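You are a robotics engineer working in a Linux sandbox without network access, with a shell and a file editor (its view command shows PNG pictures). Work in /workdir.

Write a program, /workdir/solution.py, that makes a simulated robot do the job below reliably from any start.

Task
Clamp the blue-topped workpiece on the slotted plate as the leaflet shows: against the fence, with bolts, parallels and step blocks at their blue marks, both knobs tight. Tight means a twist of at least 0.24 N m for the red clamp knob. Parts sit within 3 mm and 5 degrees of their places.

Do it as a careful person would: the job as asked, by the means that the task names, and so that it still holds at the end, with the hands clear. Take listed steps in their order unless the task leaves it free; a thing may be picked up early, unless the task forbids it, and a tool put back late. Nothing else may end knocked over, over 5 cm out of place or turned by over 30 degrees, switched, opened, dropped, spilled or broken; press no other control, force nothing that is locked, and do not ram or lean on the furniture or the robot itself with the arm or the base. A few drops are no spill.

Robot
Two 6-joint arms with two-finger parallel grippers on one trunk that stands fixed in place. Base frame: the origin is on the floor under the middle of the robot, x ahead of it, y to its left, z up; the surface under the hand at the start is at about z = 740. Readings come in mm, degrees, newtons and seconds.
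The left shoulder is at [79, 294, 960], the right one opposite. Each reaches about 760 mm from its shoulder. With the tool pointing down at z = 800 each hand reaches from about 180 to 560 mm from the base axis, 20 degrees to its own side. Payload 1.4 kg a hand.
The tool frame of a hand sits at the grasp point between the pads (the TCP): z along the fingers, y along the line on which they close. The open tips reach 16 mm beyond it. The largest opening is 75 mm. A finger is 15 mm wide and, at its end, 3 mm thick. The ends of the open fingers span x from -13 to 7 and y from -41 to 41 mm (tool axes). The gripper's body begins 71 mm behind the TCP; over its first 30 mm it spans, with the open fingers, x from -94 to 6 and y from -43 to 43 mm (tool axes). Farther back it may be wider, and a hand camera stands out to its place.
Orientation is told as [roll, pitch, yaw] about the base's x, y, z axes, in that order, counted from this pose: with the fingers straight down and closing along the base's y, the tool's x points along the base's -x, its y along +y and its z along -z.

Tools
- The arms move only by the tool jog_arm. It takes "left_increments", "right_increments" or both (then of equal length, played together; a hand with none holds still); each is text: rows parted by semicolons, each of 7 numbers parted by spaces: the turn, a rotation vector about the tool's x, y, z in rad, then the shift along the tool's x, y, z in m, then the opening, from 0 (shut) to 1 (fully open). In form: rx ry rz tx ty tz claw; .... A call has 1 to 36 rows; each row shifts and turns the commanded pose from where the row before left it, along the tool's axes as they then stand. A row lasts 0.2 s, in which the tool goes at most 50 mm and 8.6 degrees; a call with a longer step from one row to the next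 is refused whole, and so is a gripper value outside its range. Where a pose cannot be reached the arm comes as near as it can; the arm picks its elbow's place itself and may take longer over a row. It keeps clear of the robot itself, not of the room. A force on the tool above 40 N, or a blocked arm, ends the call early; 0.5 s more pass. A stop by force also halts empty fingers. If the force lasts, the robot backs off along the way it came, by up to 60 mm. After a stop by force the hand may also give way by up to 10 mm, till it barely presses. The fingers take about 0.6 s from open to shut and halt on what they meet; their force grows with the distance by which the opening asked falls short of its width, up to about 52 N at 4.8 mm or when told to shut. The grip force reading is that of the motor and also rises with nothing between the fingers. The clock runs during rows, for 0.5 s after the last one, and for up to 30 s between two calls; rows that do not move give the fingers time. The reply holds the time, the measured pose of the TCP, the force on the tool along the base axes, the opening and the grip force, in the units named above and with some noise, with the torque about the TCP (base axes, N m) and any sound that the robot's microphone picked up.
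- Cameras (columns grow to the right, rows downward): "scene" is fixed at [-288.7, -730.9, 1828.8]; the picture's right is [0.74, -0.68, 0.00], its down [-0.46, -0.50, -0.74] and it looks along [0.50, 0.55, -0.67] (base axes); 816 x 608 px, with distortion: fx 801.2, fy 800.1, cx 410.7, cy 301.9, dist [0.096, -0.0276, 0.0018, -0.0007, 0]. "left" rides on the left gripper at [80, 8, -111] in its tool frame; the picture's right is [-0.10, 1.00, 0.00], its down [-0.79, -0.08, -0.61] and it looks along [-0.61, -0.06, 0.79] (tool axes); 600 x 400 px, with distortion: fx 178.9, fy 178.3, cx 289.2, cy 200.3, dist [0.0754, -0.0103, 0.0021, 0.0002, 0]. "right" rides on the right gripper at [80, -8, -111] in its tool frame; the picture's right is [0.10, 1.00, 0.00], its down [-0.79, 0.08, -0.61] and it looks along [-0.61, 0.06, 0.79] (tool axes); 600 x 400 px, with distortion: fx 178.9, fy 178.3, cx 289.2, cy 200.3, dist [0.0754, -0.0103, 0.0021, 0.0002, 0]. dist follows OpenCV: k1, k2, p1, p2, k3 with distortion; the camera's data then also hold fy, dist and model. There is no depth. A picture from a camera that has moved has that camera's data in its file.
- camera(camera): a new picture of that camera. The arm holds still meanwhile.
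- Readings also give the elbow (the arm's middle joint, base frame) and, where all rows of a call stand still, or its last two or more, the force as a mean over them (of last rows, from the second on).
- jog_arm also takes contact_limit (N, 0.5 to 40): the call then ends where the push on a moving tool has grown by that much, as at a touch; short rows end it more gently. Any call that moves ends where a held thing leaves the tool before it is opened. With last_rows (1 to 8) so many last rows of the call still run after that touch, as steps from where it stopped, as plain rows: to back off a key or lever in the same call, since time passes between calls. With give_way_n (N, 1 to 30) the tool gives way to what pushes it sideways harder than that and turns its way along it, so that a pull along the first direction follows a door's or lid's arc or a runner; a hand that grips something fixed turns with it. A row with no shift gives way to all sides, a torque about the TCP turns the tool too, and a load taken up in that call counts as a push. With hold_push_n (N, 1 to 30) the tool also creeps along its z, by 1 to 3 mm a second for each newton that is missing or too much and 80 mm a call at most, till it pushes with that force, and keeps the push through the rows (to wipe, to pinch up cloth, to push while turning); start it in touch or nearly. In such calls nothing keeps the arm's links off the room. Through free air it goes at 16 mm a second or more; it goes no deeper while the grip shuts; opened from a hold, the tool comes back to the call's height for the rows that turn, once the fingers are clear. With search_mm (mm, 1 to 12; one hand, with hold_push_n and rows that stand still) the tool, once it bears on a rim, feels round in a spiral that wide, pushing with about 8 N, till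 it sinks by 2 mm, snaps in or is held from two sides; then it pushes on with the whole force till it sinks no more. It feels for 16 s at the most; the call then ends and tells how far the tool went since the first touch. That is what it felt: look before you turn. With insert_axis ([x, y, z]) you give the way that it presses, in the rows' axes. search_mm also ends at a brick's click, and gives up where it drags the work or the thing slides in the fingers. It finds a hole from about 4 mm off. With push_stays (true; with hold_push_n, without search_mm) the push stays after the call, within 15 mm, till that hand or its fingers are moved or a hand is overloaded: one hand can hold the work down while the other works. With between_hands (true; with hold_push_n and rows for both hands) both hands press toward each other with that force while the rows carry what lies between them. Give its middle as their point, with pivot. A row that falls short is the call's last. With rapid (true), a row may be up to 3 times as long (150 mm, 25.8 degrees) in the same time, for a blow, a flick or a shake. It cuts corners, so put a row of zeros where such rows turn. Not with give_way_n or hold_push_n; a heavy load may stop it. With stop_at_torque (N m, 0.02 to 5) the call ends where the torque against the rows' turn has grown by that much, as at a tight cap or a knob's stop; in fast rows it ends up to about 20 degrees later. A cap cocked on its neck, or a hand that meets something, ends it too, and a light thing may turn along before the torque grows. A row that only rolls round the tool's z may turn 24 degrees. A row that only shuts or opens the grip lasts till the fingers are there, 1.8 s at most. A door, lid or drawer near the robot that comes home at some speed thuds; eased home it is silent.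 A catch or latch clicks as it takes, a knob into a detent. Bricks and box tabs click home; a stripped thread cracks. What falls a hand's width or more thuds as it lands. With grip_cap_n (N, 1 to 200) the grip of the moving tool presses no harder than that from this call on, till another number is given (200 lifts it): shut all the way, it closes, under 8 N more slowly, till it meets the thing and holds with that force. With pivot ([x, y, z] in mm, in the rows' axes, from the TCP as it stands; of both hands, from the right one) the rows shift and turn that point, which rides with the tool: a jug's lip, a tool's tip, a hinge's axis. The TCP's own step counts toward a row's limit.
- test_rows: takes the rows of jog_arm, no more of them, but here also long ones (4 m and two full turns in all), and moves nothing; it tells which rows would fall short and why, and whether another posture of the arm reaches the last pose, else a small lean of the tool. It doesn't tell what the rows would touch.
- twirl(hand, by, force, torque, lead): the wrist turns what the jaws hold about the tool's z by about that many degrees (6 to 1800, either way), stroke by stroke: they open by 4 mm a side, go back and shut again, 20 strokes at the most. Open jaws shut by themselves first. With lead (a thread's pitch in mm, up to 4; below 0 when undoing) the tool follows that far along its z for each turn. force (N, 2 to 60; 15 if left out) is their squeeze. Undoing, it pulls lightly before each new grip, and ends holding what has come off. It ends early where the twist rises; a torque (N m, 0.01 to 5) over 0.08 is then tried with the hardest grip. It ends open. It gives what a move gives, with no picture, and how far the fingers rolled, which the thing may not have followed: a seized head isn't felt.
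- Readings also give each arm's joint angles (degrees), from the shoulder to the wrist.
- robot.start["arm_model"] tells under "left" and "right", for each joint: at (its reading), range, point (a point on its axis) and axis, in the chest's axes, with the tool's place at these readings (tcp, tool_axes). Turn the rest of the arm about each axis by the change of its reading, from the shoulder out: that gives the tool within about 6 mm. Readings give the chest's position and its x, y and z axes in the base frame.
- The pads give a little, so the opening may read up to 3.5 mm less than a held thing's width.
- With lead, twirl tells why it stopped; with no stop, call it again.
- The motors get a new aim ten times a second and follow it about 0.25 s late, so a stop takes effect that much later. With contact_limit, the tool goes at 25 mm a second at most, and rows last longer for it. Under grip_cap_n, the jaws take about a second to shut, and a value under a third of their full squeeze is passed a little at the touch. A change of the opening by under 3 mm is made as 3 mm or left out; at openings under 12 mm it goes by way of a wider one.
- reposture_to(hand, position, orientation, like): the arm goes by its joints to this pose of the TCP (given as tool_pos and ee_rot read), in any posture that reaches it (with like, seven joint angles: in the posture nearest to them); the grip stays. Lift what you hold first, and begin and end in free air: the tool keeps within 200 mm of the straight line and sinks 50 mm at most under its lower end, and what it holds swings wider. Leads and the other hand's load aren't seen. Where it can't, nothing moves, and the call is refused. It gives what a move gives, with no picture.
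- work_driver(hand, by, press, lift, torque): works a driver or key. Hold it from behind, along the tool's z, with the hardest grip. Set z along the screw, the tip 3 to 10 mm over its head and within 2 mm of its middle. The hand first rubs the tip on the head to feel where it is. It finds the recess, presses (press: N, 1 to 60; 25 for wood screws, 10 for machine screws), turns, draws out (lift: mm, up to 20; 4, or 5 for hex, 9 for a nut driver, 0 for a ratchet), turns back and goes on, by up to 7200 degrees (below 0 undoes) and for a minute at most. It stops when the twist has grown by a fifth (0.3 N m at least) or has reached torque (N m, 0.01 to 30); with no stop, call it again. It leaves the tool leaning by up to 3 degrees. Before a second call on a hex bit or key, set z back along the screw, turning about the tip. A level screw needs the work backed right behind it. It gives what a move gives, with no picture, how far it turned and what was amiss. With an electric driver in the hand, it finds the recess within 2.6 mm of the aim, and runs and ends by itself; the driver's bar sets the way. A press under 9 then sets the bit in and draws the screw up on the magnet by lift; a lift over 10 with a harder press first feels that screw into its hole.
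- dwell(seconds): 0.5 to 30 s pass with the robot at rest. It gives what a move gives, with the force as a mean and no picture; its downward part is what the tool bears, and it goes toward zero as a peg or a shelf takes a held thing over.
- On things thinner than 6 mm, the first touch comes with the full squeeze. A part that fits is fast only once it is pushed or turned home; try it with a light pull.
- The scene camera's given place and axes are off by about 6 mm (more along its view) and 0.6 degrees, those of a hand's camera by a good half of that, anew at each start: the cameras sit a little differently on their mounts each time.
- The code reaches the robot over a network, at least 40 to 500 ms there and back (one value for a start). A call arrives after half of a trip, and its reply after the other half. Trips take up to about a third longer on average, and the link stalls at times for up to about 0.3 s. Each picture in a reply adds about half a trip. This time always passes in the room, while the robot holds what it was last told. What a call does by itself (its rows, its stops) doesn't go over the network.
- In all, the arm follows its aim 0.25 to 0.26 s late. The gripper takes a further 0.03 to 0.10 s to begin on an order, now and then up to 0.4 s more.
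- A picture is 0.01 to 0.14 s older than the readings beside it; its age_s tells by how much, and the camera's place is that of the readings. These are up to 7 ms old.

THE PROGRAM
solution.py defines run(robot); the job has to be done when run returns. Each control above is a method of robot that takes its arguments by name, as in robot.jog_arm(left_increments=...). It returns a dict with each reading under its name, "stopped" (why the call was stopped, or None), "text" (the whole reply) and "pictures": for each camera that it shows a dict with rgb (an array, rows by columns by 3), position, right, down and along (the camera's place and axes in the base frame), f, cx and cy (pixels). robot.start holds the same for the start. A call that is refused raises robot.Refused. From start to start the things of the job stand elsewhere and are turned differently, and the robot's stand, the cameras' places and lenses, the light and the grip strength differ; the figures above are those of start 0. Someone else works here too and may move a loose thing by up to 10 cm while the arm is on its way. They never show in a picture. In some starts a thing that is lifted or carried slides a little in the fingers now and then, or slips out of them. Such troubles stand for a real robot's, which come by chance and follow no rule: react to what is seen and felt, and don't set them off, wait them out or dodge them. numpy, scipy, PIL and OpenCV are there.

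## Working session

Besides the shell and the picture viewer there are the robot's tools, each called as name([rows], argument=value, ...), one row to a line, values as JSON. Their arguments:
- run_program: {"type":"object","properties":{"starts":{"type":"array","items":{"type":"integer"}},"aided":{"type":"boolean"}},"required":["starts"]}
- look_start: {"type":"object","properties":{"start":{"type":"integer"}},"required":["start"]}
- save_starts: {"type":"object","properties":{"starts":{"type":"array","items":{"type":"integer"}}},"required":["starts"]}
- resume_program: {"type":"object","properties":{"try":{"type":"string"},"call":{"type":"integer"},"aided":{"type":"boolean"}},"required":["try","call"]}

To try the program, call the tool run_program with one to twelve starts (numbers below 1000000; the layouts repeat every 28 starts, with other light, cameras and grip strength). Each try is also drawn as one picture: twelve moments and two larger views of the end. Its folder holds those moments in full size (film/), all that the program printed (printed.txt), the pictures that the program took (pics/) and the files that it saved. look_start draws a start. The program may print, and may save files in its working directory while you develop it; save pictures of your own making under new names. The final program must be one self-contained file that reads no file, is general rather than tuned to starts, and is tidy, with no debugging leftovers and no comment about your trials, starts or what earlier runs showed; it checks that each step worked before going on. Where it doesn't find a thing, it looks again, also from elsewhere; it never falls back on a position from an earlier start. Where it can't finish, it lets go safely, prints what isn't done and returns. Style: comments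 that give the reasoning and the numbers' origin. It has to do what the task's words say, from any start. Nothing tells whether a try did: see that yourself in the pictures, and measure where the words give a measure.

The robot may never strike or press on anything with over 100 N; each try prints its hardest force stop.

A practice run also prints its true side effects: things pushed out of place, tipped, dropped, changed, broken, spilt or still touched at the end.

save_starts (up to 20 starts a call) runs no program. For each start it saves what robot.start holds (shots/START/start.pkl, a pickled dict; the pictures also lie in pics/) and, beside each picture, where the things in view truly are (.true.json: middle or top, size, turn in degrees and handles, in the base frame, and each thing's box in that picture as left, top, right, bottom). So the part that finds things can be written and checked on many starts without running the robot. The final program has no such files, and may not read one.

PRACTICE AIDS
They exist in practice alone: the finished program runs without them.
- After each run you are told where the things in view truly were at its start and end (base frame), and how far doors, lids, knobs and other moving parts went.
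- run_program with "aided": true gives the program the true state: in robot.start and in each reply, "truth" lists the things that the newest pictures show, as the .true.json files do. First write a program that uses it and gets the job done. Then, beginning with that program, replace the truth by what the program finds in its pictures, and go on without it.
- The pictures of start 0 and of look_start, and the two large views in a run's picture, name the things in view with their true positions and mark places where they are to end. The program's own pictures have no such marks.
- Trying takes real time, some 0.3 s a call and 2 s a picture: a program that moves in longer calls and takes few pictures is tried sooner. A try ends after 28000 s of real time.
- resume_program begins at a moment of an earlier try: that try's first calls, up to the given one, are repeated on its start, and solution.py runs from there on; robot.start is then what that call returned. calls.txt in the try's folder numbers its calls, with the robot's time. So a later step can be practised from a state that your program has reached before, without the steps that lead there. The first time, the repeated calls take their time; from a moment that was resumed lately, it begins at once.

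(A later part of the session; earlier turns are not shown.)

```bash
cd /workdir && cat src/50_arm.py
```

```text
# ---------------------------------------------------------------- where a hand truly is

def gravity_load(q):
    """Rough torques (N m) that the arm's weight puts on shoulder, elbow and wrist."""
    upper, lower, hand = np.moveaxis(np.radians(np.cumsum(q[..., 1:4], -1)), -1, 0)
    wrist = 1.8 * np.sin(hand)
    elbow = wrist + 5.4 * np.sin(lower - 0.24)
    return np.stack([elbow + 9.3 * np.sin(upper), elbow, wrist], -1)


class Calibration:
    """Kalman filter for the difference between an arm's readings and its true pose.

    Every picture that shows the plate or the fingers refines it. What the model leaves
    unexplained goes into a local term, which fades as the joints move on.
    """

    BASE, OFFSET, CAMERA = slice(0, 6), slice(6, 12), slice(12, 18)
    SAG, LASH, LOCAL = slice(18, 21), slice(21, 27), slice(27, 33)
    LOCAL_SPREAD = np.array([0.07, 0.07, 0.07, 0.12, 0.12, 0.12])
    FLOOR = np.diag([0.1, 0.1, 0.1, 0.03, 0.03, 0.03]) ** 2  # no picture is trusted beyond this
    ROUGH_PLATE = shift(430, 0, 740 - TABLE)

    def __init__(self, side):
        self.side = side
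        self.state = np.zeros(33)
        self.state[self.SAG] = 0.05, 0.02, 0.25
        self.state[self.LASH] = -0.12, 0, 0, 0, -0.05, 0
        self.covariance = np.diag(np.r_[
            200, 200, 10, 0.3, 0.3, 3,
            0.3, 1.5, 1.5, 3, 3, 3,
            2, 2, 4.5, 0.3, 0.3, 0.3,
            0.03, 0.05, 0.15,
            0.08, 0.02, 0.02, 0.03, 0.05, 0.05,
            self.LOCAL_SPREAD] ** 2)

    def base(self, state=None):
        return twist((self.state if state is None else state)[self.BASE]) @ inv(self.ROUGH_PLATE)

    def mount(self, state=None):
        state = self.state if state is None else state
        return CAMERA_MOUNT[self.side] @ twist(state[self.CAMERA])

    def error(self, q, play, state):
        sag = np.zeros(np.shape(q))
        sag[..., 1:4] = state[self.SAG] * gravity_load(q)
        return state[self.OFFSET] + state[self.LOCAL] + state[self.LASH] * play + sag

    def tool(self, q, play=0, state=None):
        state = self.state if state is None else state
        return self.base(state) @ forward(q + self.error(q, play, state), self.side)

    def joints(self, tool, play=0):
        """The readings at which the tool truly is at the given pose or poses."""
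        true = backward(inv(self.base()) @ tool, self.side)
        return true - self.error(true - self.error(true, play, self.state), play, self.state)

    def fade(self, travel):
        keep = np.ones(len(self.state))
        keep[self.LOCAL] = np.exp(-travel / 80)
        self.state *= keep
        self.covariance *= np.outer(keep, keep)
        fresh = (1 - keep[self.LOCAL] ** 2) * self.LOCAL_SPREAD ** 2
        self.covariance[self.LOCAL, self.LOCAL] += np.diag(fresh)

    def doubt(self, predict):
        """One-sigma twists of a predicted pose, as the columns of a matrix."""
        slope = jacobian(predict, self.state)
        return np.linalg.cholesky(slope @ self.covariance @ slope.T + self.FLOOR)

    def absorb(self, predict, pose, information):
        """Take in a measured pose; `predict` gives that pose for any state."""
        noise = inv(information + 1e-4 * np.eye(6)) + self.FLOOR
        state = self.state
        for _ in range(3):
            slope = jacobian(predict, state)
            gain = self.covariance @ slope.T @ inv(slope @ self.covariance @ slope.T + noise)
            miss = untwist(inv(predict(state)) @ pose) + slope @ (state - self.state)
            state = self.state + gain @ miss
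        self.state = state
        self.covariance = self.covariance - gain @ slope @ self.covariance
        self.covariance = (self.covariance + self.covariance.T) / 2


# ---------------------------------------------------------------- driving an arm

class Mishap(Exception):
    """A step did not go as planned; the message tells how."""


class Arm:
    """Drives one arm in joint space, making up for the friction in its joints.

    A joint stays put until its command leads by about FRICTION, and then moves in jerks of a
    few tenths of a degree. So moves add that lead, and `settle` trims what is left.
    """

    FRICTION = np.array([0.27, 0.76, 0.45, 0.45, 0.38, 0.37])
    FRICTION_AT_REST = 0.6 * FRICTION  # a trim from rest needs less lead than a long move
    JERK = 0.1
    MOST_BIAS = np.array([1, 2, 2, 3, 3, 1.5])  # a step block held far out bends a joint so far
    # The elbow is no use for trimming: near full reach it turns far for little effect.
    SUBSETS = grid([0, 1], [0, 1], [0], [0, 1], [0, 1], [0, 1])[1:].astype(bool)
    SHOULDER_LIFT = 1  # the joint that moves a hand most nearly up and down

    def __init__(self, robot, name):
        self.robot, self.name = robot, name
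        self.side = 1 if name == "left" else -1
        self.model = Calibration(self.side)
        self.q, self.play = None, np.zeros(6)
        self.read(robot.start)
        self.command = self.q.copy()
        self.lead = np.zeros(6)  # from -1 to 1: which way each joint's friction is taken up
        self.bias = np.zeros(6)  # what the command needs besides, mostly for weight
        self.claw = min(self.opening / MAX_OPENING, 1.0)
        self.load, self.hold = None, None  # the thing in the fingers and its pose there
        self.width = 0.0  # its width; the pads give, so the opening reads less
        self.brown = np.zeros(3)  # the table's colour in this hand's camera

    def read(self, reply):
        self.reply = reply
        self.opening = reply[self.name + "_grip_width"]
        # The joint angles are rounded to 0.1 degrees; the tool's pose tells them more finely.
        q = np.delete(reply[self.name + "_joint angles"], 2)
        pose = shift(*reply[self.name + "_tool_pos"])
        pose[:3, :3] = Rotation.from_euler("xyz", reply[self.name + "_ee_rot"], True).as_matrix()
        self.note(self.refine(q, pose @ FINGERS_DOWN, 30))

    def refine(self, q, pose, stiffness):
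        weight = np.array([10, 10, 10, 18, 18, 18])
        slope = jacobian(lambda x: forward(x, self.side), q) * weight[:, None]
        miss = untwist(inv(forward(q, self.side)) @ pose) * weight
        return q + np.linalg.solve(slope.T @ slope + stiffness ** 2 * np.eye(6), slope.T @ miss)

    def note(self, q):
        if self.q is not None:
            self.model.fade(abs(q - self.q).sum())
            self.play = (self.play + (q - self.q) / 0.15).clip(-1, 1)
        self.q = q

    @property
    def tool(self):
        return self.model.tool(self.q, self.play)

    @property
    def shoulder(self):
        return apply(self.model.base(), SHOULDER[None] * [1, self.side, 1])[0]

    def joints(self, tool):
        return self.model.joints(tool, self.play)

    def steps(self, path):
        poses = forward(np.array(path), self.side)
        return untwist(inv(poses[:-1]) @ poses[1:])

    def send(self, commands):
        """Play rows of joint commands."""
        path = [self.command]
        for command, step in zip(commands, self.steps([self.command, *commands])):
            # A row may go 50 mm and 8.6 degrees.
            parts = int(max(norm(step[:3]) / 46, norm(step[3:]) / 8)) + 1
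            path += list(np.linspace(path[-1], command, parts + 1)[1:])
        for first in range(1, len(path), 36):
            chunk = path[first:first + 36]
            steps = self.steps([self.command, *chunk])
            rows = [[*np.radians(step[3:]), *step[:3] / 1000, self.claw] for step in steps]
            text = "; ".join(" ".join(f"{number:.8f}" for number in row) for row in rows)
            try:
                self.read(self.robot.jog_arm(**{self.name + "_increments": text}))
            except self.robot.Refused as refusal:
                raise Mishap(f"a move of the {self.name} arm was refused") from refusal
            self.command = np.array(chunk[-1])
            if why := self.reply["stopped"]:
                self.synchronise()
                raise Mishap(f"the {self.name} arm was stopped ({why})")

    def synchronise(self):
        """Make the robot's commanded pose a known one again."""
        pose = forward(self.q, self.side)
        angles = Rotation.from_matrix((pose @ FINGERS_DOWN)[:3, :3]).as_euler("xyz", True)
        self.command, self.lead = self.q.copy(), np.zeros(6)
        with contextlib.suppress(self.robot.Refused):
            self.read(self.robot.reposture_to(hand=self.name, position=pose[:3, 3].tolist(),
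                                              orientation=angles.tolist()))

    def rows(self, waypoints, step):
        """Joint commands through the waypoints, at most `step` mm or step / 5 degrees a row."""
        path = [self.q]
        for goal in waypoints:
            start = path[-1]
            moves = self.steps(np.linspace(start, goal, 9))
            size = max(norm(moves[:, :3], axis=1).max(), 5 * norm(moves[:, 3:], axis=1).max())
            path += list(np.linspace(start, goal, int(8 * size / step) + 2)[1:])
        commands = []
        for before, after in zip(path, path[1:]):
            self.lead = (self.lead + (after - before) / 0.15).clip(-1, 1)
            commands.append(after + self.bias + self.lead * self.FRICTION)
        return commands

    def follow(self, waypoints, step=30, free=True):
        """Go through joint waypoints. Moves in free air also teach the bias."""
        commands = self.rows(waypoints, step)
        self.send(commands + commands[-1:])
        if free:
            if norm(self.steps([self.q, waypoints[-1]]) * [1, 1, 1, 5, 5, 5]) > 40:
                self.synchronise()
                raise Mishap(f"the {self.name} arm fell short of its aim")
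            self.bias = (self.bias + 0.7 * (waypoints[-1] - self.q)).clip(-self.MOST_BIAS, self.MOST_BIAS)

    def line(self, goal, step=12, free=True):
        """Go straight to a tool pose."""
        start = self.tool
        move = untwist(inv(start) @ goal)
        shares = np.linspace(0, 1, int(norm(move * [1, 1, 1, 3, 3, 3]) / 12) + 2)[1:]
        path = self.joints(np.array([start @ twist(move * share) for share in shares]))
        if joint_room(path).min() < 0:
            raise Mishap(f"a pose is out of the {self.name} arm's reach")
        self.follow(path, step, free)

    def miss(self, goal, point):
        """Shift of a point of the tool, and turn, that would bring the tool to `goal`."""
        now = self.tool
        turned = untwist(goal @ inv(now))[3:]
        return np.r_[apply(goal, point[None])[0] - apply(now, point[None])[0], turned]

    def slope(self, point, q):
        """Shift of a point of the tool, and turn, for a degree of each joint; in the columns."""
        axes = np.kron(np.eye(2), self.model.tool(q)[:3, :3])
        return axes @ jacobian(lambda x: self.model.tool(x) @ shift(*point), q)

    def settle(self, goal, slack, point, on_arc=False):
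        """Trim the joints until a point of the tool is within `slack` (a twist) of the goal.

        Each joint that is moved adds a jerk's worth of scatter, so the fewest and gentlest
        joints that can take up the error are used, and the slack grows from trim to trim. With
        `on_arc`, the sideways error is counted from the arc that `sink` will follow. Returns
        whether the tool was there already.
        """
        slope, across = self.slope(point, self.q), np.eye(6)
        if on_arc:
            across[:, Z] = -slope[:, self.SHOULDER_LIFT] / slope[Z, self.SHOULDER_LIFT]
        across /= np.array(slack)[:, None]
        slope = across @ slope
        for trims in range(10):
            miss = across @ self.miss(goal, point)
            options = []
            for used in self.SUBSETS:
                change = np.zeros(6)
                few = slope[:, used]
                change[used] = np.linalg.solve(few.T @ few + np.eye(used.sum()), few.T @ miss)
                scatter = (few ** 2).sum() * self.JERK ** 2
                options.append((((miss - slope @ change) ** 2).sum() + scatter, change))
            left, change = min(options, key=lambda option: option[0])
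            if abs(miss).max() < 1 + 0.07 * trims or left > 0.85 * miss @ miss:
                return trims == 0
            change = change.clip(-2, 2).round(3)
            lead = np.where(change == 0, self.lead, np.sign(change))
            aim = self.command + 0.85 * change + (lead - self.lead) * self.FRICTION_AT_REST
            self.lead = lead
            self.send([aim, aim])
            if (abs(aim - self.q - self.bias) > self.FRICTION + 1.5).any():
                self.relax()  # something holds the hand back; trims would only wind the arm up
                break
        return False

    def relax(self):
        """Stop pressing, so that the hand does not spring when it comes free."""
        self.lead = np.zeros(6)
        self.send([self.q + self.bias])

    def up_the_arc(self, tool, point, height):
        """The pose from which `sink` lowers a point of the tool by `height`, to the pose `tool`."""
        q = self.joints(tool)
        q[self.SHOULDER_LIFT] += height / self.slope(point, q)[Z, self.SHOULDER_LIFT]
        return self.model.tool(q, self.play)

    def sink(self, point, distance):
        """Lower a point of the tool by turning one joint alone.

        The way is a little aslant, but the other joints, eased of their lead, stay stuck, so no
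        jerk leads off it. If it ends short, 3 mm more tell a touch from a stuck joint.
        """
        joint = self.SHOULDER_LIFT
        per_mm = -1 / self.slope(point, self.q)[Z, joint]
        goal = self.q[joint] + per_mm * distance
        aim = self.command - self.lead * self.FRICTION_AT_REST
        aim[joint] = goal + (self.bias + self.FRICTION)[joint]
        self.lead = np.eye(6)[joint]
        self.send([*np.linspace(self.command, aim, int(abs(distance) / 2) + 3)[1:], aim])
        if goal - self.q[joint] > 1.5 * per_mm:
            self.send([aim + mm * per_mm * self.lead for mm in (1.5, 3, 3)])

    def grip(self, opening):
        """Set the fingers' opening and give them time to get there."""
        self.claw = float(np.clip(opening / MAX_OPENING, 0, 1))
        self.send([self.command] * 2)

    def picture(self):
        picture = self.robot.camera(camera=self.name)["pictures"][self.name]
        self.note(self.refine(self.q, camera_pose(picture) @ inv(CAMERA_MOUNT[self.side]), 2))
        return picture


def camera_pose(picture):
    pose = shift(*picture["position"])
    axes = np.c_[picture["right"], picture["down"], picture["along"]]
    pose[:3, :3] = Rotation.from_matrix(axes).as_matrix()
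    return pose
```

```bash
cd /workdir && cat src/85_handler.py src/87_winder.py
```

```text
# ---------------------------------------------------------------- handling parts

def in_slot(kind, pose):
    """Whether a bolt's head is under the lips of the middle slot."""
    x, y, z = pose[:3, 3]
    return kind is BOLT and abs(x) < 8 and abs(y) < LAND_END + 10 and z < SLOT_FLOOR + 6


class Handler:
    """Takes parts up and sets them down, and checks each move in the hand's camera."""

    PAD_MIDDLE = np.array([0, 0, 8.0])
    HELD = 0.2  # the share of its outline that a held part shows at least
    # Where a part catches on a rim, it is tried at these offsets (mm) along and across the
    # camera's line of sight; along it, the picture tells least.
    OFFSETS = [(0, 0), (0, 0), (1, 0), (-1, 0), (0, 0.8), (0, -0.8), (2, 0), (-2, 0)]

    def __init__(self, rig, scout):
        self.rig, self.scout, self.bench = rig, scout, rig.bench

    def track(self, thing, arm, sideways=2.0, height=0.3):
        """Renew a thing's pose from where the hand is; Mishap if it has gone."""
        view, kind = self.rig.snap(arm), thing.kind
        sighting = Sighting([view], kind, thing.pose, flat_doubt(thing.pose, sideways, 2, height),
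                            self.bench.solids([thing]))
        if sighting.fit.count < 15:
            return  # it is out of sight, so the fingers will have to tell
        # A part scores 0.6 even in a poor picture, and bare table next to nothing.
        if sighting.score < max(0.55 - 0.1 * thing.alarms, 0.3):
            thing.alarms += 1
            raise Mishap(f"a {kind.name} is not where it was expected")
        thing.pose = sighting.pose

    def fit_load(self, arm, view, slide):
        """Fit the load in a picture. Its weight may have drawn it down by about `slide`."""
        down = np.r_[-arm.tool[Z, :3] * [1, 0, 1], 0, 0, 0]
        spread = np.c_[np.diag([0.7, 0.4, 0.5, 1, 1 + slide / 4, 1.5]), slide * down]
        pad = shift(*self.PAD_MIDDLE)
        basis = jacobian(lambda x: pad @ twist(spread @ x) @ inv(pad) @ arm.hold, np.zeros(7))
        return Fit([view], arm.load.kind.solid, arm.tool @ arm.hold, basis, self.bench.solids())

    def see_load(self, arm, fresh=False):
        """Check how the load sits in the fingers; returns whether it has slid.

        One picture tells little about depth, so a hold that still fits is left as it is.
        """
        view, kind = self.rig.snap(arm), arm.load.kind
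        fit, loose = self.fit_load(arm, view, 0), self.fit_load(arm, view, 3)
        if loose.support * loose.count > 1.12 * fit.support * fit.count + 4:
            fit = loose
        if fit.support < self.HELD:
            raise Mishap(f"a {kind.name} does not sit in the fingers as it should")
        gap = untwist(inv(arm.tool @ arm.hold) @ fit.pose)
        slid = gap @ fit.information @ gap > 25
        if fresh or slid:
            arm.hold = inv(arm.tool) @ fit.pose
        return slid

    def headroom(self, arm, tool, relief):
        """How far the hand and its load must rise from `tool` to clear all that lies round."""
        heights = np.arange(20, 90, 5)
        tools = np.array([raised(tool, height) for height in heights])
        clear = self.rig.room(arm, relief, tools, 8) >= 12
        reach = np.isfinite(comfort(arm.joints(tools), 2))
        return heights[reach & clear].min(initial=heights[reach].max(initial=35))

    def opening_for(self, thing, tool, width):
        """The opening that leaves the fingers most room, inside and outside."""
        skin = apply(inv(tool) @ thing.pose, thing.kind.skin)
        width = 2 * abs(skin[on_finger(skin, 1), Y]).max(initial=width / 2)
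        openings = np.minimum(width + np.array([6, 8, 10, 13, 16]), MAX_OPENING)
        outside = self.bench.relief([thing]).hand_room(np.repeat(tool[None], 5, 0), openings, 0.3)
        return openings[np.minimum(outside + 1, (openings - width) / 2).argmax()]

    def straddle(self, thing, move):
        """Bring the open fingers down on both sides of a thing; returns the tool's aim."""
        arm, kind = move.arm, thing.kind
        grasp = inv(thing.pose) @ move.start @ inv(move.hold)  # the tool's pose in the part's frame
        tool = thing.pose @ grasp
        arm.grip(self.opening_for(thing, tool, move.width))
        height = self.headroom(arm, tool, self.bench.relief(floor=CRUISE))
        self.rig.travel(arm, arm.joints(raised(tool, height)))
        self.track(thing, arm)
        # The last look is taken with the fingertips just above the part.
        tip = apply(tool, np.array([[0, 0, FINGER_TIP]]))[0, Z]
        above = np.clip(apply(thing.pose, kind.solid.corners)[:, Z].max() + 6 - tip, 10, height)
        arm.line(raised(thing.pose @ grasp, above), 8)
        self.track(thing, arm)
        tool = thing.pose @ grasp
        sideways = np.clip((arm.opening - move.width) / 6, 0.7, 1.3)
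        arm.settle(raised(tool, above), [sideways, sideways, 3, 1.5, 1.5, 1.5], self.PAD_MIDDLE)
        arm.line(raised(tool, 1), 5, free=False)
        slack = np.array([1.2, 1.2, 0.7, 1.5, 1.5, 1.5]) + stretch(arm.q) * np.array([0.6, 0.6, 1.5, 0, 0, 0])
        arm.settle(tool, slack, self.PAD_MIDDLE)
        if (short := -arm.miss(tool, self.PAD_MIDDLE)[Z]) > 2:
            arm.sink(self.PAD_MIDDLE, short)
        if arm.miss(tool, self.PAD_MIDDLE)[Z] < -2.5:
            raise Mishap(f"the fingers did not get down round a {kind.name}")
        return tool

    def close(self, thing, move):
        move.arm.grip(0)
        if not -4.5 < move.arm.opening - move.width < 2.5:
            raise Mishap(f"the fingers missed a {thing.kind.name}")

    def grasp(self, thing, move):
        arm, tool = move.arm, self.straddle(thing, move)
        # Closing squares the part to the pads and centres it; along them it stays where it was.
        slip = untwist(inv(arm.tool) @ tool) * [1, 0, 1, 0, 1, 0]
        self.close(thing, move)
        arm.load, arm.hold, arm.width = thing, twist(slip) @ move.hold, move.width
        thing.pose = None

    def lift(self, arm):
        """Go straight up until the hand and its load are clear."""
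        height = self.headroom(arm, arm.tool, self.bench.relief(floor=CRUISE))
        arm.line(raised(arm.tool, height), 7, free=False)

    def carry(self, arm, pose):
        """Bring the load to a clear height over a pose."""
        for _ in range(3):
            tool = pose @ inv(arm.hold)
            if np.isinf(comfort(arm.joints(tool), 2)):
                raise Mishap(f"the {arm.name} arm cannot bring a {arm.load.kind.name} there")
            self.rig.travel(arm, arm.joints(raised(tool, self.headroom(arm, tool, self.bench.relief()))))
            if not self.see_load(arm):
                break
        if self.bench.relief().hand_room((pose @ inv(arm.hold))[None], arm.opening + 6, -0.5) < 0:
            raise Mishap(f"a {arm.load.kind.name} has slid too far in the fingers")

    def approach(self, arm, pose, depth, slack=0.4, lean=1.0):
        """Line the load up above a pose, then let it sink to `depth` below it.

        Returns the height above the pose at which it stopped. A plain move ends up to 3 mm off,
        so it aims higher than the trims, which must not let the load touch either.
        """
        arm.line(arm.up_the_arc(pose @ inv(arm.hold), arm.hold[:3, 3], 6), 6)
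        for leeway in (1, 1.4, 1.8):
            self.see_load(arm)
            point, tool = arm.hold[:3, 3], pose @ inv(arm.hold)
            hover, sideways = arm.up_the_arc(tool, point, 4.3), leeway * slack
            if arm.settle(hover, [sideways, sideways, 2.2, lean, lean, leeway], point, on_arc=True):
                break
        arm.sink(point, depth - arm.miss(tool, point)[Z])
        return -arm.miss(tool, point)[Z]

    def push(self, arm, pose):
        """Press the load straight towards a pose; returns by how much it stays short.

        The arm is so soft that 10 mm make only 2 N sideways and 5 N downward.
        """
        tool = pose @ inv(arm.hold)
        arm.line(tool, 3, free=False)
        return arm.miss(tool, arm.hold[:3, 3])[:3]

    def insert(self, arm, mouth):
        """Lower the load into its hole or onto its bolt, which it meets at the pose `mouth`."""
        self.carry(arm, mouth)
        sight = unit(arm.tool @ arm.model.mount()[:, 2] * [1, 1, 0, 0])[:3]
        for offset in np.array(self.OFFSETS) @ [sight, np.cross([0, 0, 1], sight)]:
            self.approach(arm, shift(*offset) @ mouth, 3)
            # Sinking on aslant would jam it; now that it is guided, a straight push will do.
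            if self.push(arm, raised(shift(*offset) @ mouth, -9))[Z] > -5.5:
                return
        raise Mishap(f"a {arm.load.kind.name} would not go in")

    def lower(self, arm, pose):
        """Press the load lightly down to a pose, and check that it has got there."""
        if self.push(arm, raised(pose, -3))[Z] < -5:
            raise Mishap(f"a {arm.load.kind.name} does not go all the way down")

    def touch_down(self, arm, pose, slack):
        """Stand the load, which is above it, on a flat support; returns how far off it lands."""
        solid = arm.load.kind.solid
        if self.approach(arm, pose, 2, slack, 1.8) > 4.5:  # all it might meet is 9 mm high or more
            raise Mishap(f"a {arm.load.kind.name} met something before it was down")
        # Now that its height is known, one picture tells its place, and so the hold, much better.
        view, guess = self.rig.snap(arm), arm.tool @ arm.hold
        guess = raised(guess, solid.lowest(pose) - solid.lowest(guess))
        fit = Fit([view], solid, guess, flat_doubt(guess, 1.5, 1, 0.15, 0.4), self.bench.solids())
        if fit.support > self.HELD:
            arm.hold = inv(arm.tool) @ fit.pose
        return norm((arm.tool @ arm.hold - pose)[:2, 3])

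    def put(self, arm, pose):
        """Stand the load at a pose, lifting it again as long as it lands too far off."""
        for allowed in (0.9, 1.1, 1.3, 1.5):
            if self.touch_down(arm, pose, 0.5) < allowed:
                return

    def let_go(self, arm, pose):
        """Let go of the load, which then rests at about `pose`, and lift the hand off it."""
        arm.relax()
        thing = arm.load
        thing.pose = arm.tool @ arm.hold
        arm.grip(self.opening_for(thing, arm.tool, arm.width))
        arm.load, thing.pose = None, shift(*(thing.pose - pose)[:2, 3]) @ pose
        self.lift(arm)

    def release(self, arm, pose):
        """Let go of the load and see where it has come to rest."""
        thing = arm.load
        self.let_go(arm, pose)
        self.track(thing, arm, 1.5, 0.15)

    def fetch(self, thing, target):
        """Take a thing in a grasp that suits the stop that `target()` makes; returns the move."""
        for _ in range(6):
            self.scout.locate(thing)
            stop = target()
            move = plan(self.rig, thing, stop)
            self.grasp(thing, move)
            self.lift(move.arm)
            self.see_load(move.arm, fresh=True)
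            if move.target is stop:
                return move
            self.carry(move.arm, move.end)
            self.touch_down(move.arm, move.end, 1.5)
            self.release(move.arm, move.end)
        raise Mishap(f"a {thing.kind.name} could not be brought into a fit grasp")

    def set_aside(self, arm):
        """Put the load down on a free spot of the table, however it sits in the fingers."""
        thing, relief = arm.load, self.bench.relief()
        self.lift(arm)
        spots = table_spots(self.rig, thing.kind, arm.tool[:3, 3])
        poses = np.array([shift(*spot) @ turn(Z, heading) @ rest @ same for spot in spots
                          for heading in range(0, 360, 30) for rest in thing.kind.rests
                          for same in thing.kind.symmetry])
        tools = poses @ inv(arm.hold)
        cost = comfort(arm.joints(tools)) + 6 * tools[:, Z, Z] - poses[:, Z, Z]
        best = np.argsort(cost)[:min(60, np.isfinite(cost).sum())]
        if not len(best):
            raise Mishap(f"there is nowhere to put a {thing.kind.name} down")
        # If it has slid up between the fingers, it must be let go just above the table.
        gaps = np.arange(0, 40, 2)
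        room = np.array([relief.hand_room(raised(tools[best], gap), arm.opening + 6) for gap in gaps])
        lowest = np.where(room.max(0) > 1, gaps[(room > 1).argmax(0)], 99)
        choice = (cost[best] + lowest).argmin()
        tool = raised(tools[best[choice]], lowest[choice])
        self.rig.travel(arm, arm.joints(raised(tool, self.headroom(arm, tool, relief))))
        self.rig.snap(arm)
        arm.line(raised(tool, -1), 5, free=False)
        self.let_go(arm, poses[best[choice]])

    def recover(self):
        """After a mishap: empty the hands safely and take them clear."""
        for arm in self.rig.arms:
            if arm.load:
                arm.grip(0)
                pose = arm.tool @ arm.hold
                if arm.opening < 2.5:
                    arm.load.pose, arm.load = pose, None  # the search begins where it fell
                elif in_slot(arm.load.kind, pose):
                    self.let_go(arm, pose)
                else:
                    self.set_aside(arm)
            elif arm.claw == 0:
                arm.grip(arm.opening + 10)
            if abs(arm.q - PARKED).max() > 10:
                self.lift(arm)

    def withdraw(self):
        """End with empty hands, well clear of the work."""
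        for _ in range(3):
            with contextlib.suppress(Mishap):
                self.recover()
                for arm in self.rig.arms:
                    self.rig.travel(arm, PARKED)
                return


# ---------------------------------------------------------------- winding a knob tight

class Winder:
    """Turns a knob stroke by stroke about the place where it has to end.

    The tool's z lies beside the wrist's axis and is read some degrees wrong, so the strokes are
    made with the whole, calibrated arm. A grip that closes along the slot also draws the loose
    bolt back to its mark.
    """

    # In N m over the free-running reading. The first is half as much again as is asked for; a
    # weak grip slips on the lobes before that, and then a lasting twist of the second will do.
    TIGHT, FIRM = 0.37, 0.28
    OPENING = 48.0  # the lobes span 32 mm
    PITCH = 1.25
    MOST_TURNS = 12  # five take up the play; many more mean that something is wrong

    def __init__(self, handler, knob, goal):
        self.handler, self.knob, self.axis = handler, knob, goal[:3, 3]
        seated = raised(goal, 1.5) @ turn(Z, heading_of(knob.pose))
        relief, options = handler.bench.relief([knob]), []
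        for stroke in (180, 135, 90, 45):  # the lobes repeat every 45 degrees
            moves = [about(self.axis, turn(Z, -angle)) for angle in range(45, stroke + 1, 45)]
            for closing, toll in ((Y, 0), (None, 1.5)):
                stop = Stop(handler.rig, KNOB, seated @ KNOB.symmetry, relief, moves, 15, toll, closing)
                move = Move(stop, stop)
                options.append((move.cost + 300 / stroke, stroke, move))
        _, self.stroke, self.move = min(options, key=lambda option: option[0])
        self.arm, self.home = self.move.feasible().arm, self.move.start @ inv(self.move.hold)
        self.idle = {}  # for each angle of the stroke the least torque: the arm's own friction
        # Friction leads the hand astray by up to 4 mm, and the loose bolt with it, but much the
        # same way in each stroke. So each stroke corrects the next.
        self.marks = np.arange(0, self.stroke + 1, 22.5)
        self.corrections = np.zeros((3, len(self.marks)))
        self.step, self.firm_steps = 22.5, 0

    def tool(self, angle):
        return about(self.axis, turn(Z, -angle)) @ self.home

    def swing(self, start, end, free=False, corrected=False):
        angles = np.linspace(start, end, int(np.ceil(abs(end - start) / 7.5)) + 1)[1:]
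        tools = self.tool(angles)
        tools[:, :3, 3] += corrected * np.array([np.interp(angles, self.marks, row)
                                                 for row in self.corrections]).T
        self.arm.follow(self.arm.joints(tools), 40, free)

    def twist_felt(self, angle):
        torque = self.arm.reply[self.arm.name + "_wrist_torque"][Z]
        mark = np.ceil(angle / 45)
        self.idle[mark] = min(self.idle.get(mark, 0.15), max(torque, 0.06))
        return torque - self.idle[mark]

    def wind(self):
        """One stroke; returns whether the knob is tight."""
        angle = 0
        while angle < self.stroke:
            step = min(self.step, self.stroke - angle)
            self.swing(angle, angle + step, corrected=True)
            angle += step
            felt = self.twist_felt(angle)
            self.firm_steps += felt > self.FIRM
            if felt > self.TIGHT or self.firm_steps > 9:
                return True
            if felt > 0.2:  # it grows by about 0.15 N m in 45 degrees
                self.step = 15
            miss = self.arm.miss(self.tool(angle), Handler.PAD_MIDDLE)[:3]
            self.corrections[:, self.marks == angle] += 0.5 * miss[:, None]
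            self.corrections = self.corrections.clip(-4, 4)
        return False

    def let_go(self, turned):
        knob, arm = self.knob, self.arm
        height = max(knob.pose[Z, 3] - self.PITCH * turned / 360, self.axis[Z])
        knob.pose = shift(*self.axis[:2], height) @ turn(Z, heading_of(arm.tool @ self.move.hold))
        arm.relax()
        arm.grip(self.OPENING)

    def tighten(self, back):
        """Wind the knob tight, after undoing it by `back` degrees."""
        handler, arm, knob = self.handler, self.arm, self.knob
        handler.straddle(knob, self.move)
        for _ in range(back // self.stroke):
            self.swing(0, self.stroke, free=True)
            handler.close(knob, self.move)
            self.swing(self.stroke, 0)
            self.let_go(-self.stroke)
        for _ in range(self.MOST_TURNS * 360 // self.stroke):
            arm.settle(self.home, [0.9, 0.7, 2, 1.5, 1.5, 3], handler.PAD_MIDDLE)
            handler.close(knob, self.move)
            tight = self.wind()
            self.let_go(self.stroke)
            if tight:
                break
            self.swing(self.stroke, 0, free=True)
            handler.rig.snap(arm)
        else:
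            raise Mishap("a knob does not get tight")
        handler.lift(arm)
        handler.scout.review([knob], height=1.5)
```

```bash
cd /workdir && cat src/90_job.py
```

```text
# ---------------------------------------------------------------- the job

def lengthwise(x, y, z, end=1):
    """A pose on the plate with the part's x along the slots, pointing to the plate's `end`."""
    return shift(x, y, z) @ turn(Z, 90 * end)


def nearest(poses, pose):
    return poses[norm(untwist(inv(pose) @ poses), axis=1).argmin()]


class Job:
    """The leaflet's steps. Heights follow from the parts' sizes, places from the blue marks."""

    # For each attempt at a step, in mm; the task allows 3, and measuring errs by up to 0.5.
    SLACKS = (1.8, 1.8, 2.0, 2.0, 2.2, 2.2, 2.4, 2.4, 2.6, 2.6)
    # The workpiece with the fence behind it, as one thing to be pinched.
    PAIR = Kind("workpiece", WORKPIECE.solid, None, None, turns(1), [],
                [Pinch(shift(y=-7), 64, (-9, 9, 2, 12))])

    def __init__(self, robot):
        self.rig = Rig(robot)
        self.bench, self.scout = self.rig.bench, Scout(self.rig)
        self.handler = Handler(self.rig, self.scout)
        self.placed = {}  # (kind, end of the plate) -> thing

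    def fetch(self, thing, pose, **wishes):
        """Take a thing up for a pose; returns the arm and the pose's equal that suits the grasp."""
        kind = thing.kind
        move = self.handler.fetch(thing, lambda: Stop(self.rig, kind, pose @ kind.symmetry,
                                                      self.bench.relief([thing]), **wishes))
        return move.arm, move.end

    def stand(self, thing, goal):
        """Stand a part on the plate or on the parallels, coming down well clear of the fence."""
        arm, pose = self.fetch(thing, goal, tilt=30)
        self.handler.carry(arm, shift(-4) @ pose)
        arm.line(shift(-4, 0, 9) @ pose @ inv(arm.hold), 5)
        self.handler.put(arm, pose)
        self.handler.release(arm, pose)

    def enter_slot(self, thing, goal):
        """Stand a bolt in the end pocket and work its head under the slot's lips."""
        handler, way = self.handler, -LAND_END - 11 - goal[Y, 3]
        arm, pose = self.fetch(thing, goal, tilt=30, closing=Y,
                               moves=[shift(y=y) for y in np.linspace(way - 5, 0, 5)[:-1]])
        mouth = shift(y=way) @ pose
        handler.carry(arm, shift(y=-5) @ mouth)
        handler.push(arm, shift(0, -5, 6) @ mouth)
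        for aside in (0, 0, 0.7, -0.7, 1.4, -1.4):  # the head has 0.6 mm of play to each side
            handler.touch_down(arm, shift(aside, -1.8) @ mouth, 0.35)
            if handler.push(arm, shift(aside, 12, -2) @ mouth)[Y] < 9:
                return arm, pose
            handler.push(arm, shift(y=-6) @ mouth)
        raise Mishap("a bolt would not enter the slot")

    def slide_in(self, thing, goal):
        """Bring a bolt to its mark. Gripped, it would tilt the soft wrist and wedge in the slot,
        so one open finger, leaning back, pushes it along with its very tip."""
        handler = self.handler
        if thing.pose is not None and in_slot(BOLT, thing.pose):
            self.scout.review([thing], 4)
            stop = Stop(self.rig, BOLT, thing.pose @ BOLT.symmetry, self.bench.relief([thing]),
                        [shift(y=goal[Y, 3] - thing.pose[Y, 3])], closing=Y)
            move = Move(stop, stop).feasible()
            handler.grasp(thing, move)
            arm, pose = move.arm, nearest(goal @ BOLT.symmetry, move.start)
        else:
            arm, pose = self.enter_slot(thing, goal)
        tool = pose @ inv(arm.hold)
        tool = raised(tool, 3 - (tool[Z] @ HAND_OUTLINE[:2].T).min())
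        way = (arm.tool - tool)[Y, 3]
        ahead = -np.sign(way) * 6  # at this opening the bolt trails the hand's middle by 6 mm
        arm.grip(20)
        arm.load, thing.pose = None, shift(y=way) @ pose
        leaning = about(goal[:3, 3] * [1, 1, 0], turn(X, 0.8 * ahead)) @ tool
        for y in np.linspace(way, ahead, int(abs(way) / 15) + 2):
            arm.line(shift(y=y) @ leaning, 5)
            lag = arm.miss(shift(y=y) @ leaning, handler.PAD_MIDDLE)[Y]
            thing.pose = shift(y=y - lag - ahead) @ pose
            if abs(lag) > 10:
                raise Mishap("a bolt sticks in the slot")
        arm.line(tool, 4)
        self.rig.snap(arm)
        arm.settle(tool, [1.5, 0.5, 2, 1, 1.5, 2], handler.PAD_MIDDLE)
        for opening in (6, 20):  # closing centres it
            arm.grip(opening)
        handler.lift(arm)
        thing.pose = pose
        handler.track(thing, arm, 1.5, 0.15)

    def plug_in(self, thing, goal):
        """Set the fence's pins into their holes."""
        arm, pose = self.fetch(thing, goal, tilt=30)
        self.handler.insert(arm, raised(pose, 10))
        self.handler.lower(arm, pose)
        self.handler.release(arm, pose)

    def seat(self, thing, goal):
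        """Stand the workpiece just short of the fence, then pinch the two together."""
        handler = self.handler
        self.stand(thing, shift(-1.8) @ goal)
        thing.pose = nearest(thing.pose @ WORKPIECE.symmetry, goal)
        stop = Stop(self.rig, self.PAIR, goal[None], self.bench.relief([thing]))
        move = Move(stop, stop).feasible()
        handler.straddle(thing, move)
        handler.close(thing, move)
        thing.pose = shift(y=thing.pose[Y, 3]) @ goal
        move.arm.grip(MAX_OPENING)
        handler.lift(move.arm)
        handler.track(thing, move.arm, 1.5, 0.15)

    def bolt_tip(self, goal):
        bolt = self.placed[BOLT, np.sign(goal[Y, 3])]
        self.scout.review([bolt])
        return apply(bolt.pose, np.array([[0, 0, 78]]))[0]

    def lay_strap(self, thing, goal):
        """Lower a strap over its bolt, well clear of the block's top step, then back onto the
        step below."""
        handler, tip, end = self.handler, self.bolt_tip(goal), np.sign(goal[Y, 3])
        # Its heel keeps 2 mm off the top step, which begins 13.5 mm beyond the block's middle.
        excess = end * (goal[Y, 3] - self.placed[BLOCK, end].middle[Y]) + 35 + 2 - 13.5
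        arm, pose = self.fetch(thing, shift(y=-end * max(excess, 0)) @ goal, tilt=25)
        inward = shift(tip[X], -3 * end) @ pose
        handler.insert(arm, raised(inward, tip[Z] - goal[Z, 3]))
        handler.lower(arm, raised(inward, 7))
        handler.put(arm, shift(tip[X] / 2) @ pose)
        handler.release(arm, pose)

    def lay_washer(self, thing, goal):
        """Lower a washer over its bolt and let it drop the last bit, for the fingers' sake."""
        handler, tip = self.handler, self.bolt_tip(goal)
        arm, pose = self.fetch(thing, shift(*tip[:2], goal[Z, 3] + 4), tilt=25)
        handler.insert(arm, raised(pose, tip[Z] - goal[Z, 3] - 4))
        handler.push(arm, pose)
        handler.release(arm, raised(pose, -4))

    def screw_on(self, knob, goal):
        """Set a knob on its bolt, down which it slides by 8 mm to the thread, and wind it tight."""
        handler = self.handler
        if not knob.near_goal():
            arm, pose = self.fetch(knob, shift(*self.bolt_tip(goal)), tilt=20)
            handler.insert(arm, pose)
            handler.let_go(arm, raised(pose, -8))
            handler.track(knob, arm, 0.8, 0.5)
        # If it has been tightened off its mark, two turns back set the bolt free again.
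        Winder(handler, knob, goal).tighten(back=720 * (knob.pose[Z, 3] < goal[Z, 3] + 1))

    def steps(self):
        for end in (1, -1):
            yield BOLT, end, lengthwise(0, end * BOLT_Y, SLOT_FLOOR), self.slide_in
        yield FENCE, 0, lengthwise(FENCE_X, 0, -10), self.plug_in
        for end in (-1, 1):
            yield PARALLEL, end, lengthwise(-12.2, end * PARALLEL_Y, 0), self.stand
        yield WORKPIECE, 0, lengthwise(0, 0, 16), self.seat
        for end in (-1, 1):
            yield BLOCK, end, lengthwise(0, end * 78, 0, end), self.stand
        for end in (-1, 1):
            yield STRAP, end, lengthwise(0, end * 55, 36, end), self.lay_strap
        for end in (-1, 1):
            yield WASHER, end, shift(*self.placed[BOLT, end].pose[:2, 3], 46), self.lay_washer
        for end in (-1, 1):
            yield KNOB, end, shift(0, end * BOLT_Y, 50), self.screw_on

    def is_done(self, thing, slack):
        """Whether a thing that was let go in a mishap has come to rest in its place anyway."""
        if thing.kind in (WORKPIECE, KNOB) or not thing.near_goal():
            return False  # these two take more than placing
        self.scout.locate(thing)
        return thing.error() < slack

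    def do(self, kind, end, goal, skill):
        """Carry out one step, and again after a mishap, each time with a little more slack."""
        free = [t for t in self.bench.things if t.kind is kind and t not in self.placed.values()]
        thing = min(free, key=lambda t: np.inf if t.pose is None else norm(t.middle - goal[:3, 3]))
        thing.goal = goal
        for attempt, slack in enumerate(self.SLACKS):
            try:
                if attempt:
                    self.handler.recover()
                if not (attempt and self.is_done(thing, slack)):
                    skill(thing, goal)
                if thing.error() > 1.2:
                    self.scout.review([thing])
                if thing.error() > slack + 1.5 * (kind is WASHER):  # it will follow its bolt
                    raise Mishap(f"a {kind.name} is {thing.error():.1f} mm off its place")
                self.placed[kind, end] = thing
                return
            except Mishap as mishap:
                print(f"Mishap: {mishap}.")
        raise Mishap(f"a {kind.name} could not be put in its place")

    def inspect(self):
        """Measure the clamp once more, since tightening may have shifted something."""
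        for side in (-1, 1):
            self.scout.review([thing for (kind, end), thing in self.placed.items()
                               if end * side >= 0 and kind in (WORKPIECE, BLOCK, STRAP, KNOB)])

    def report(self):
        faults = [f"{thing.kind.name} not placed" if thing not in self.placed.values()
                  else f"{thing.kind.name} {thing.error():.1f} mm off" for thing in self.bench.things
                  if thing not in self.placed.values() or thing.error() > 3]
        print("Not done: " + ", ".join(faults) + "." if faults else "The workpiece is clamped.")

    def run(self):
        try:
            self.scout.survey()
            for step in self.steps():
                self.do(*step)
            self.inspect()
        except Mishap as mishap:
            print(f"Stopping: {mishap}.")
        self.handler.withdraw()
        self.report()


def run(robot):
    Job(robot).run()
```

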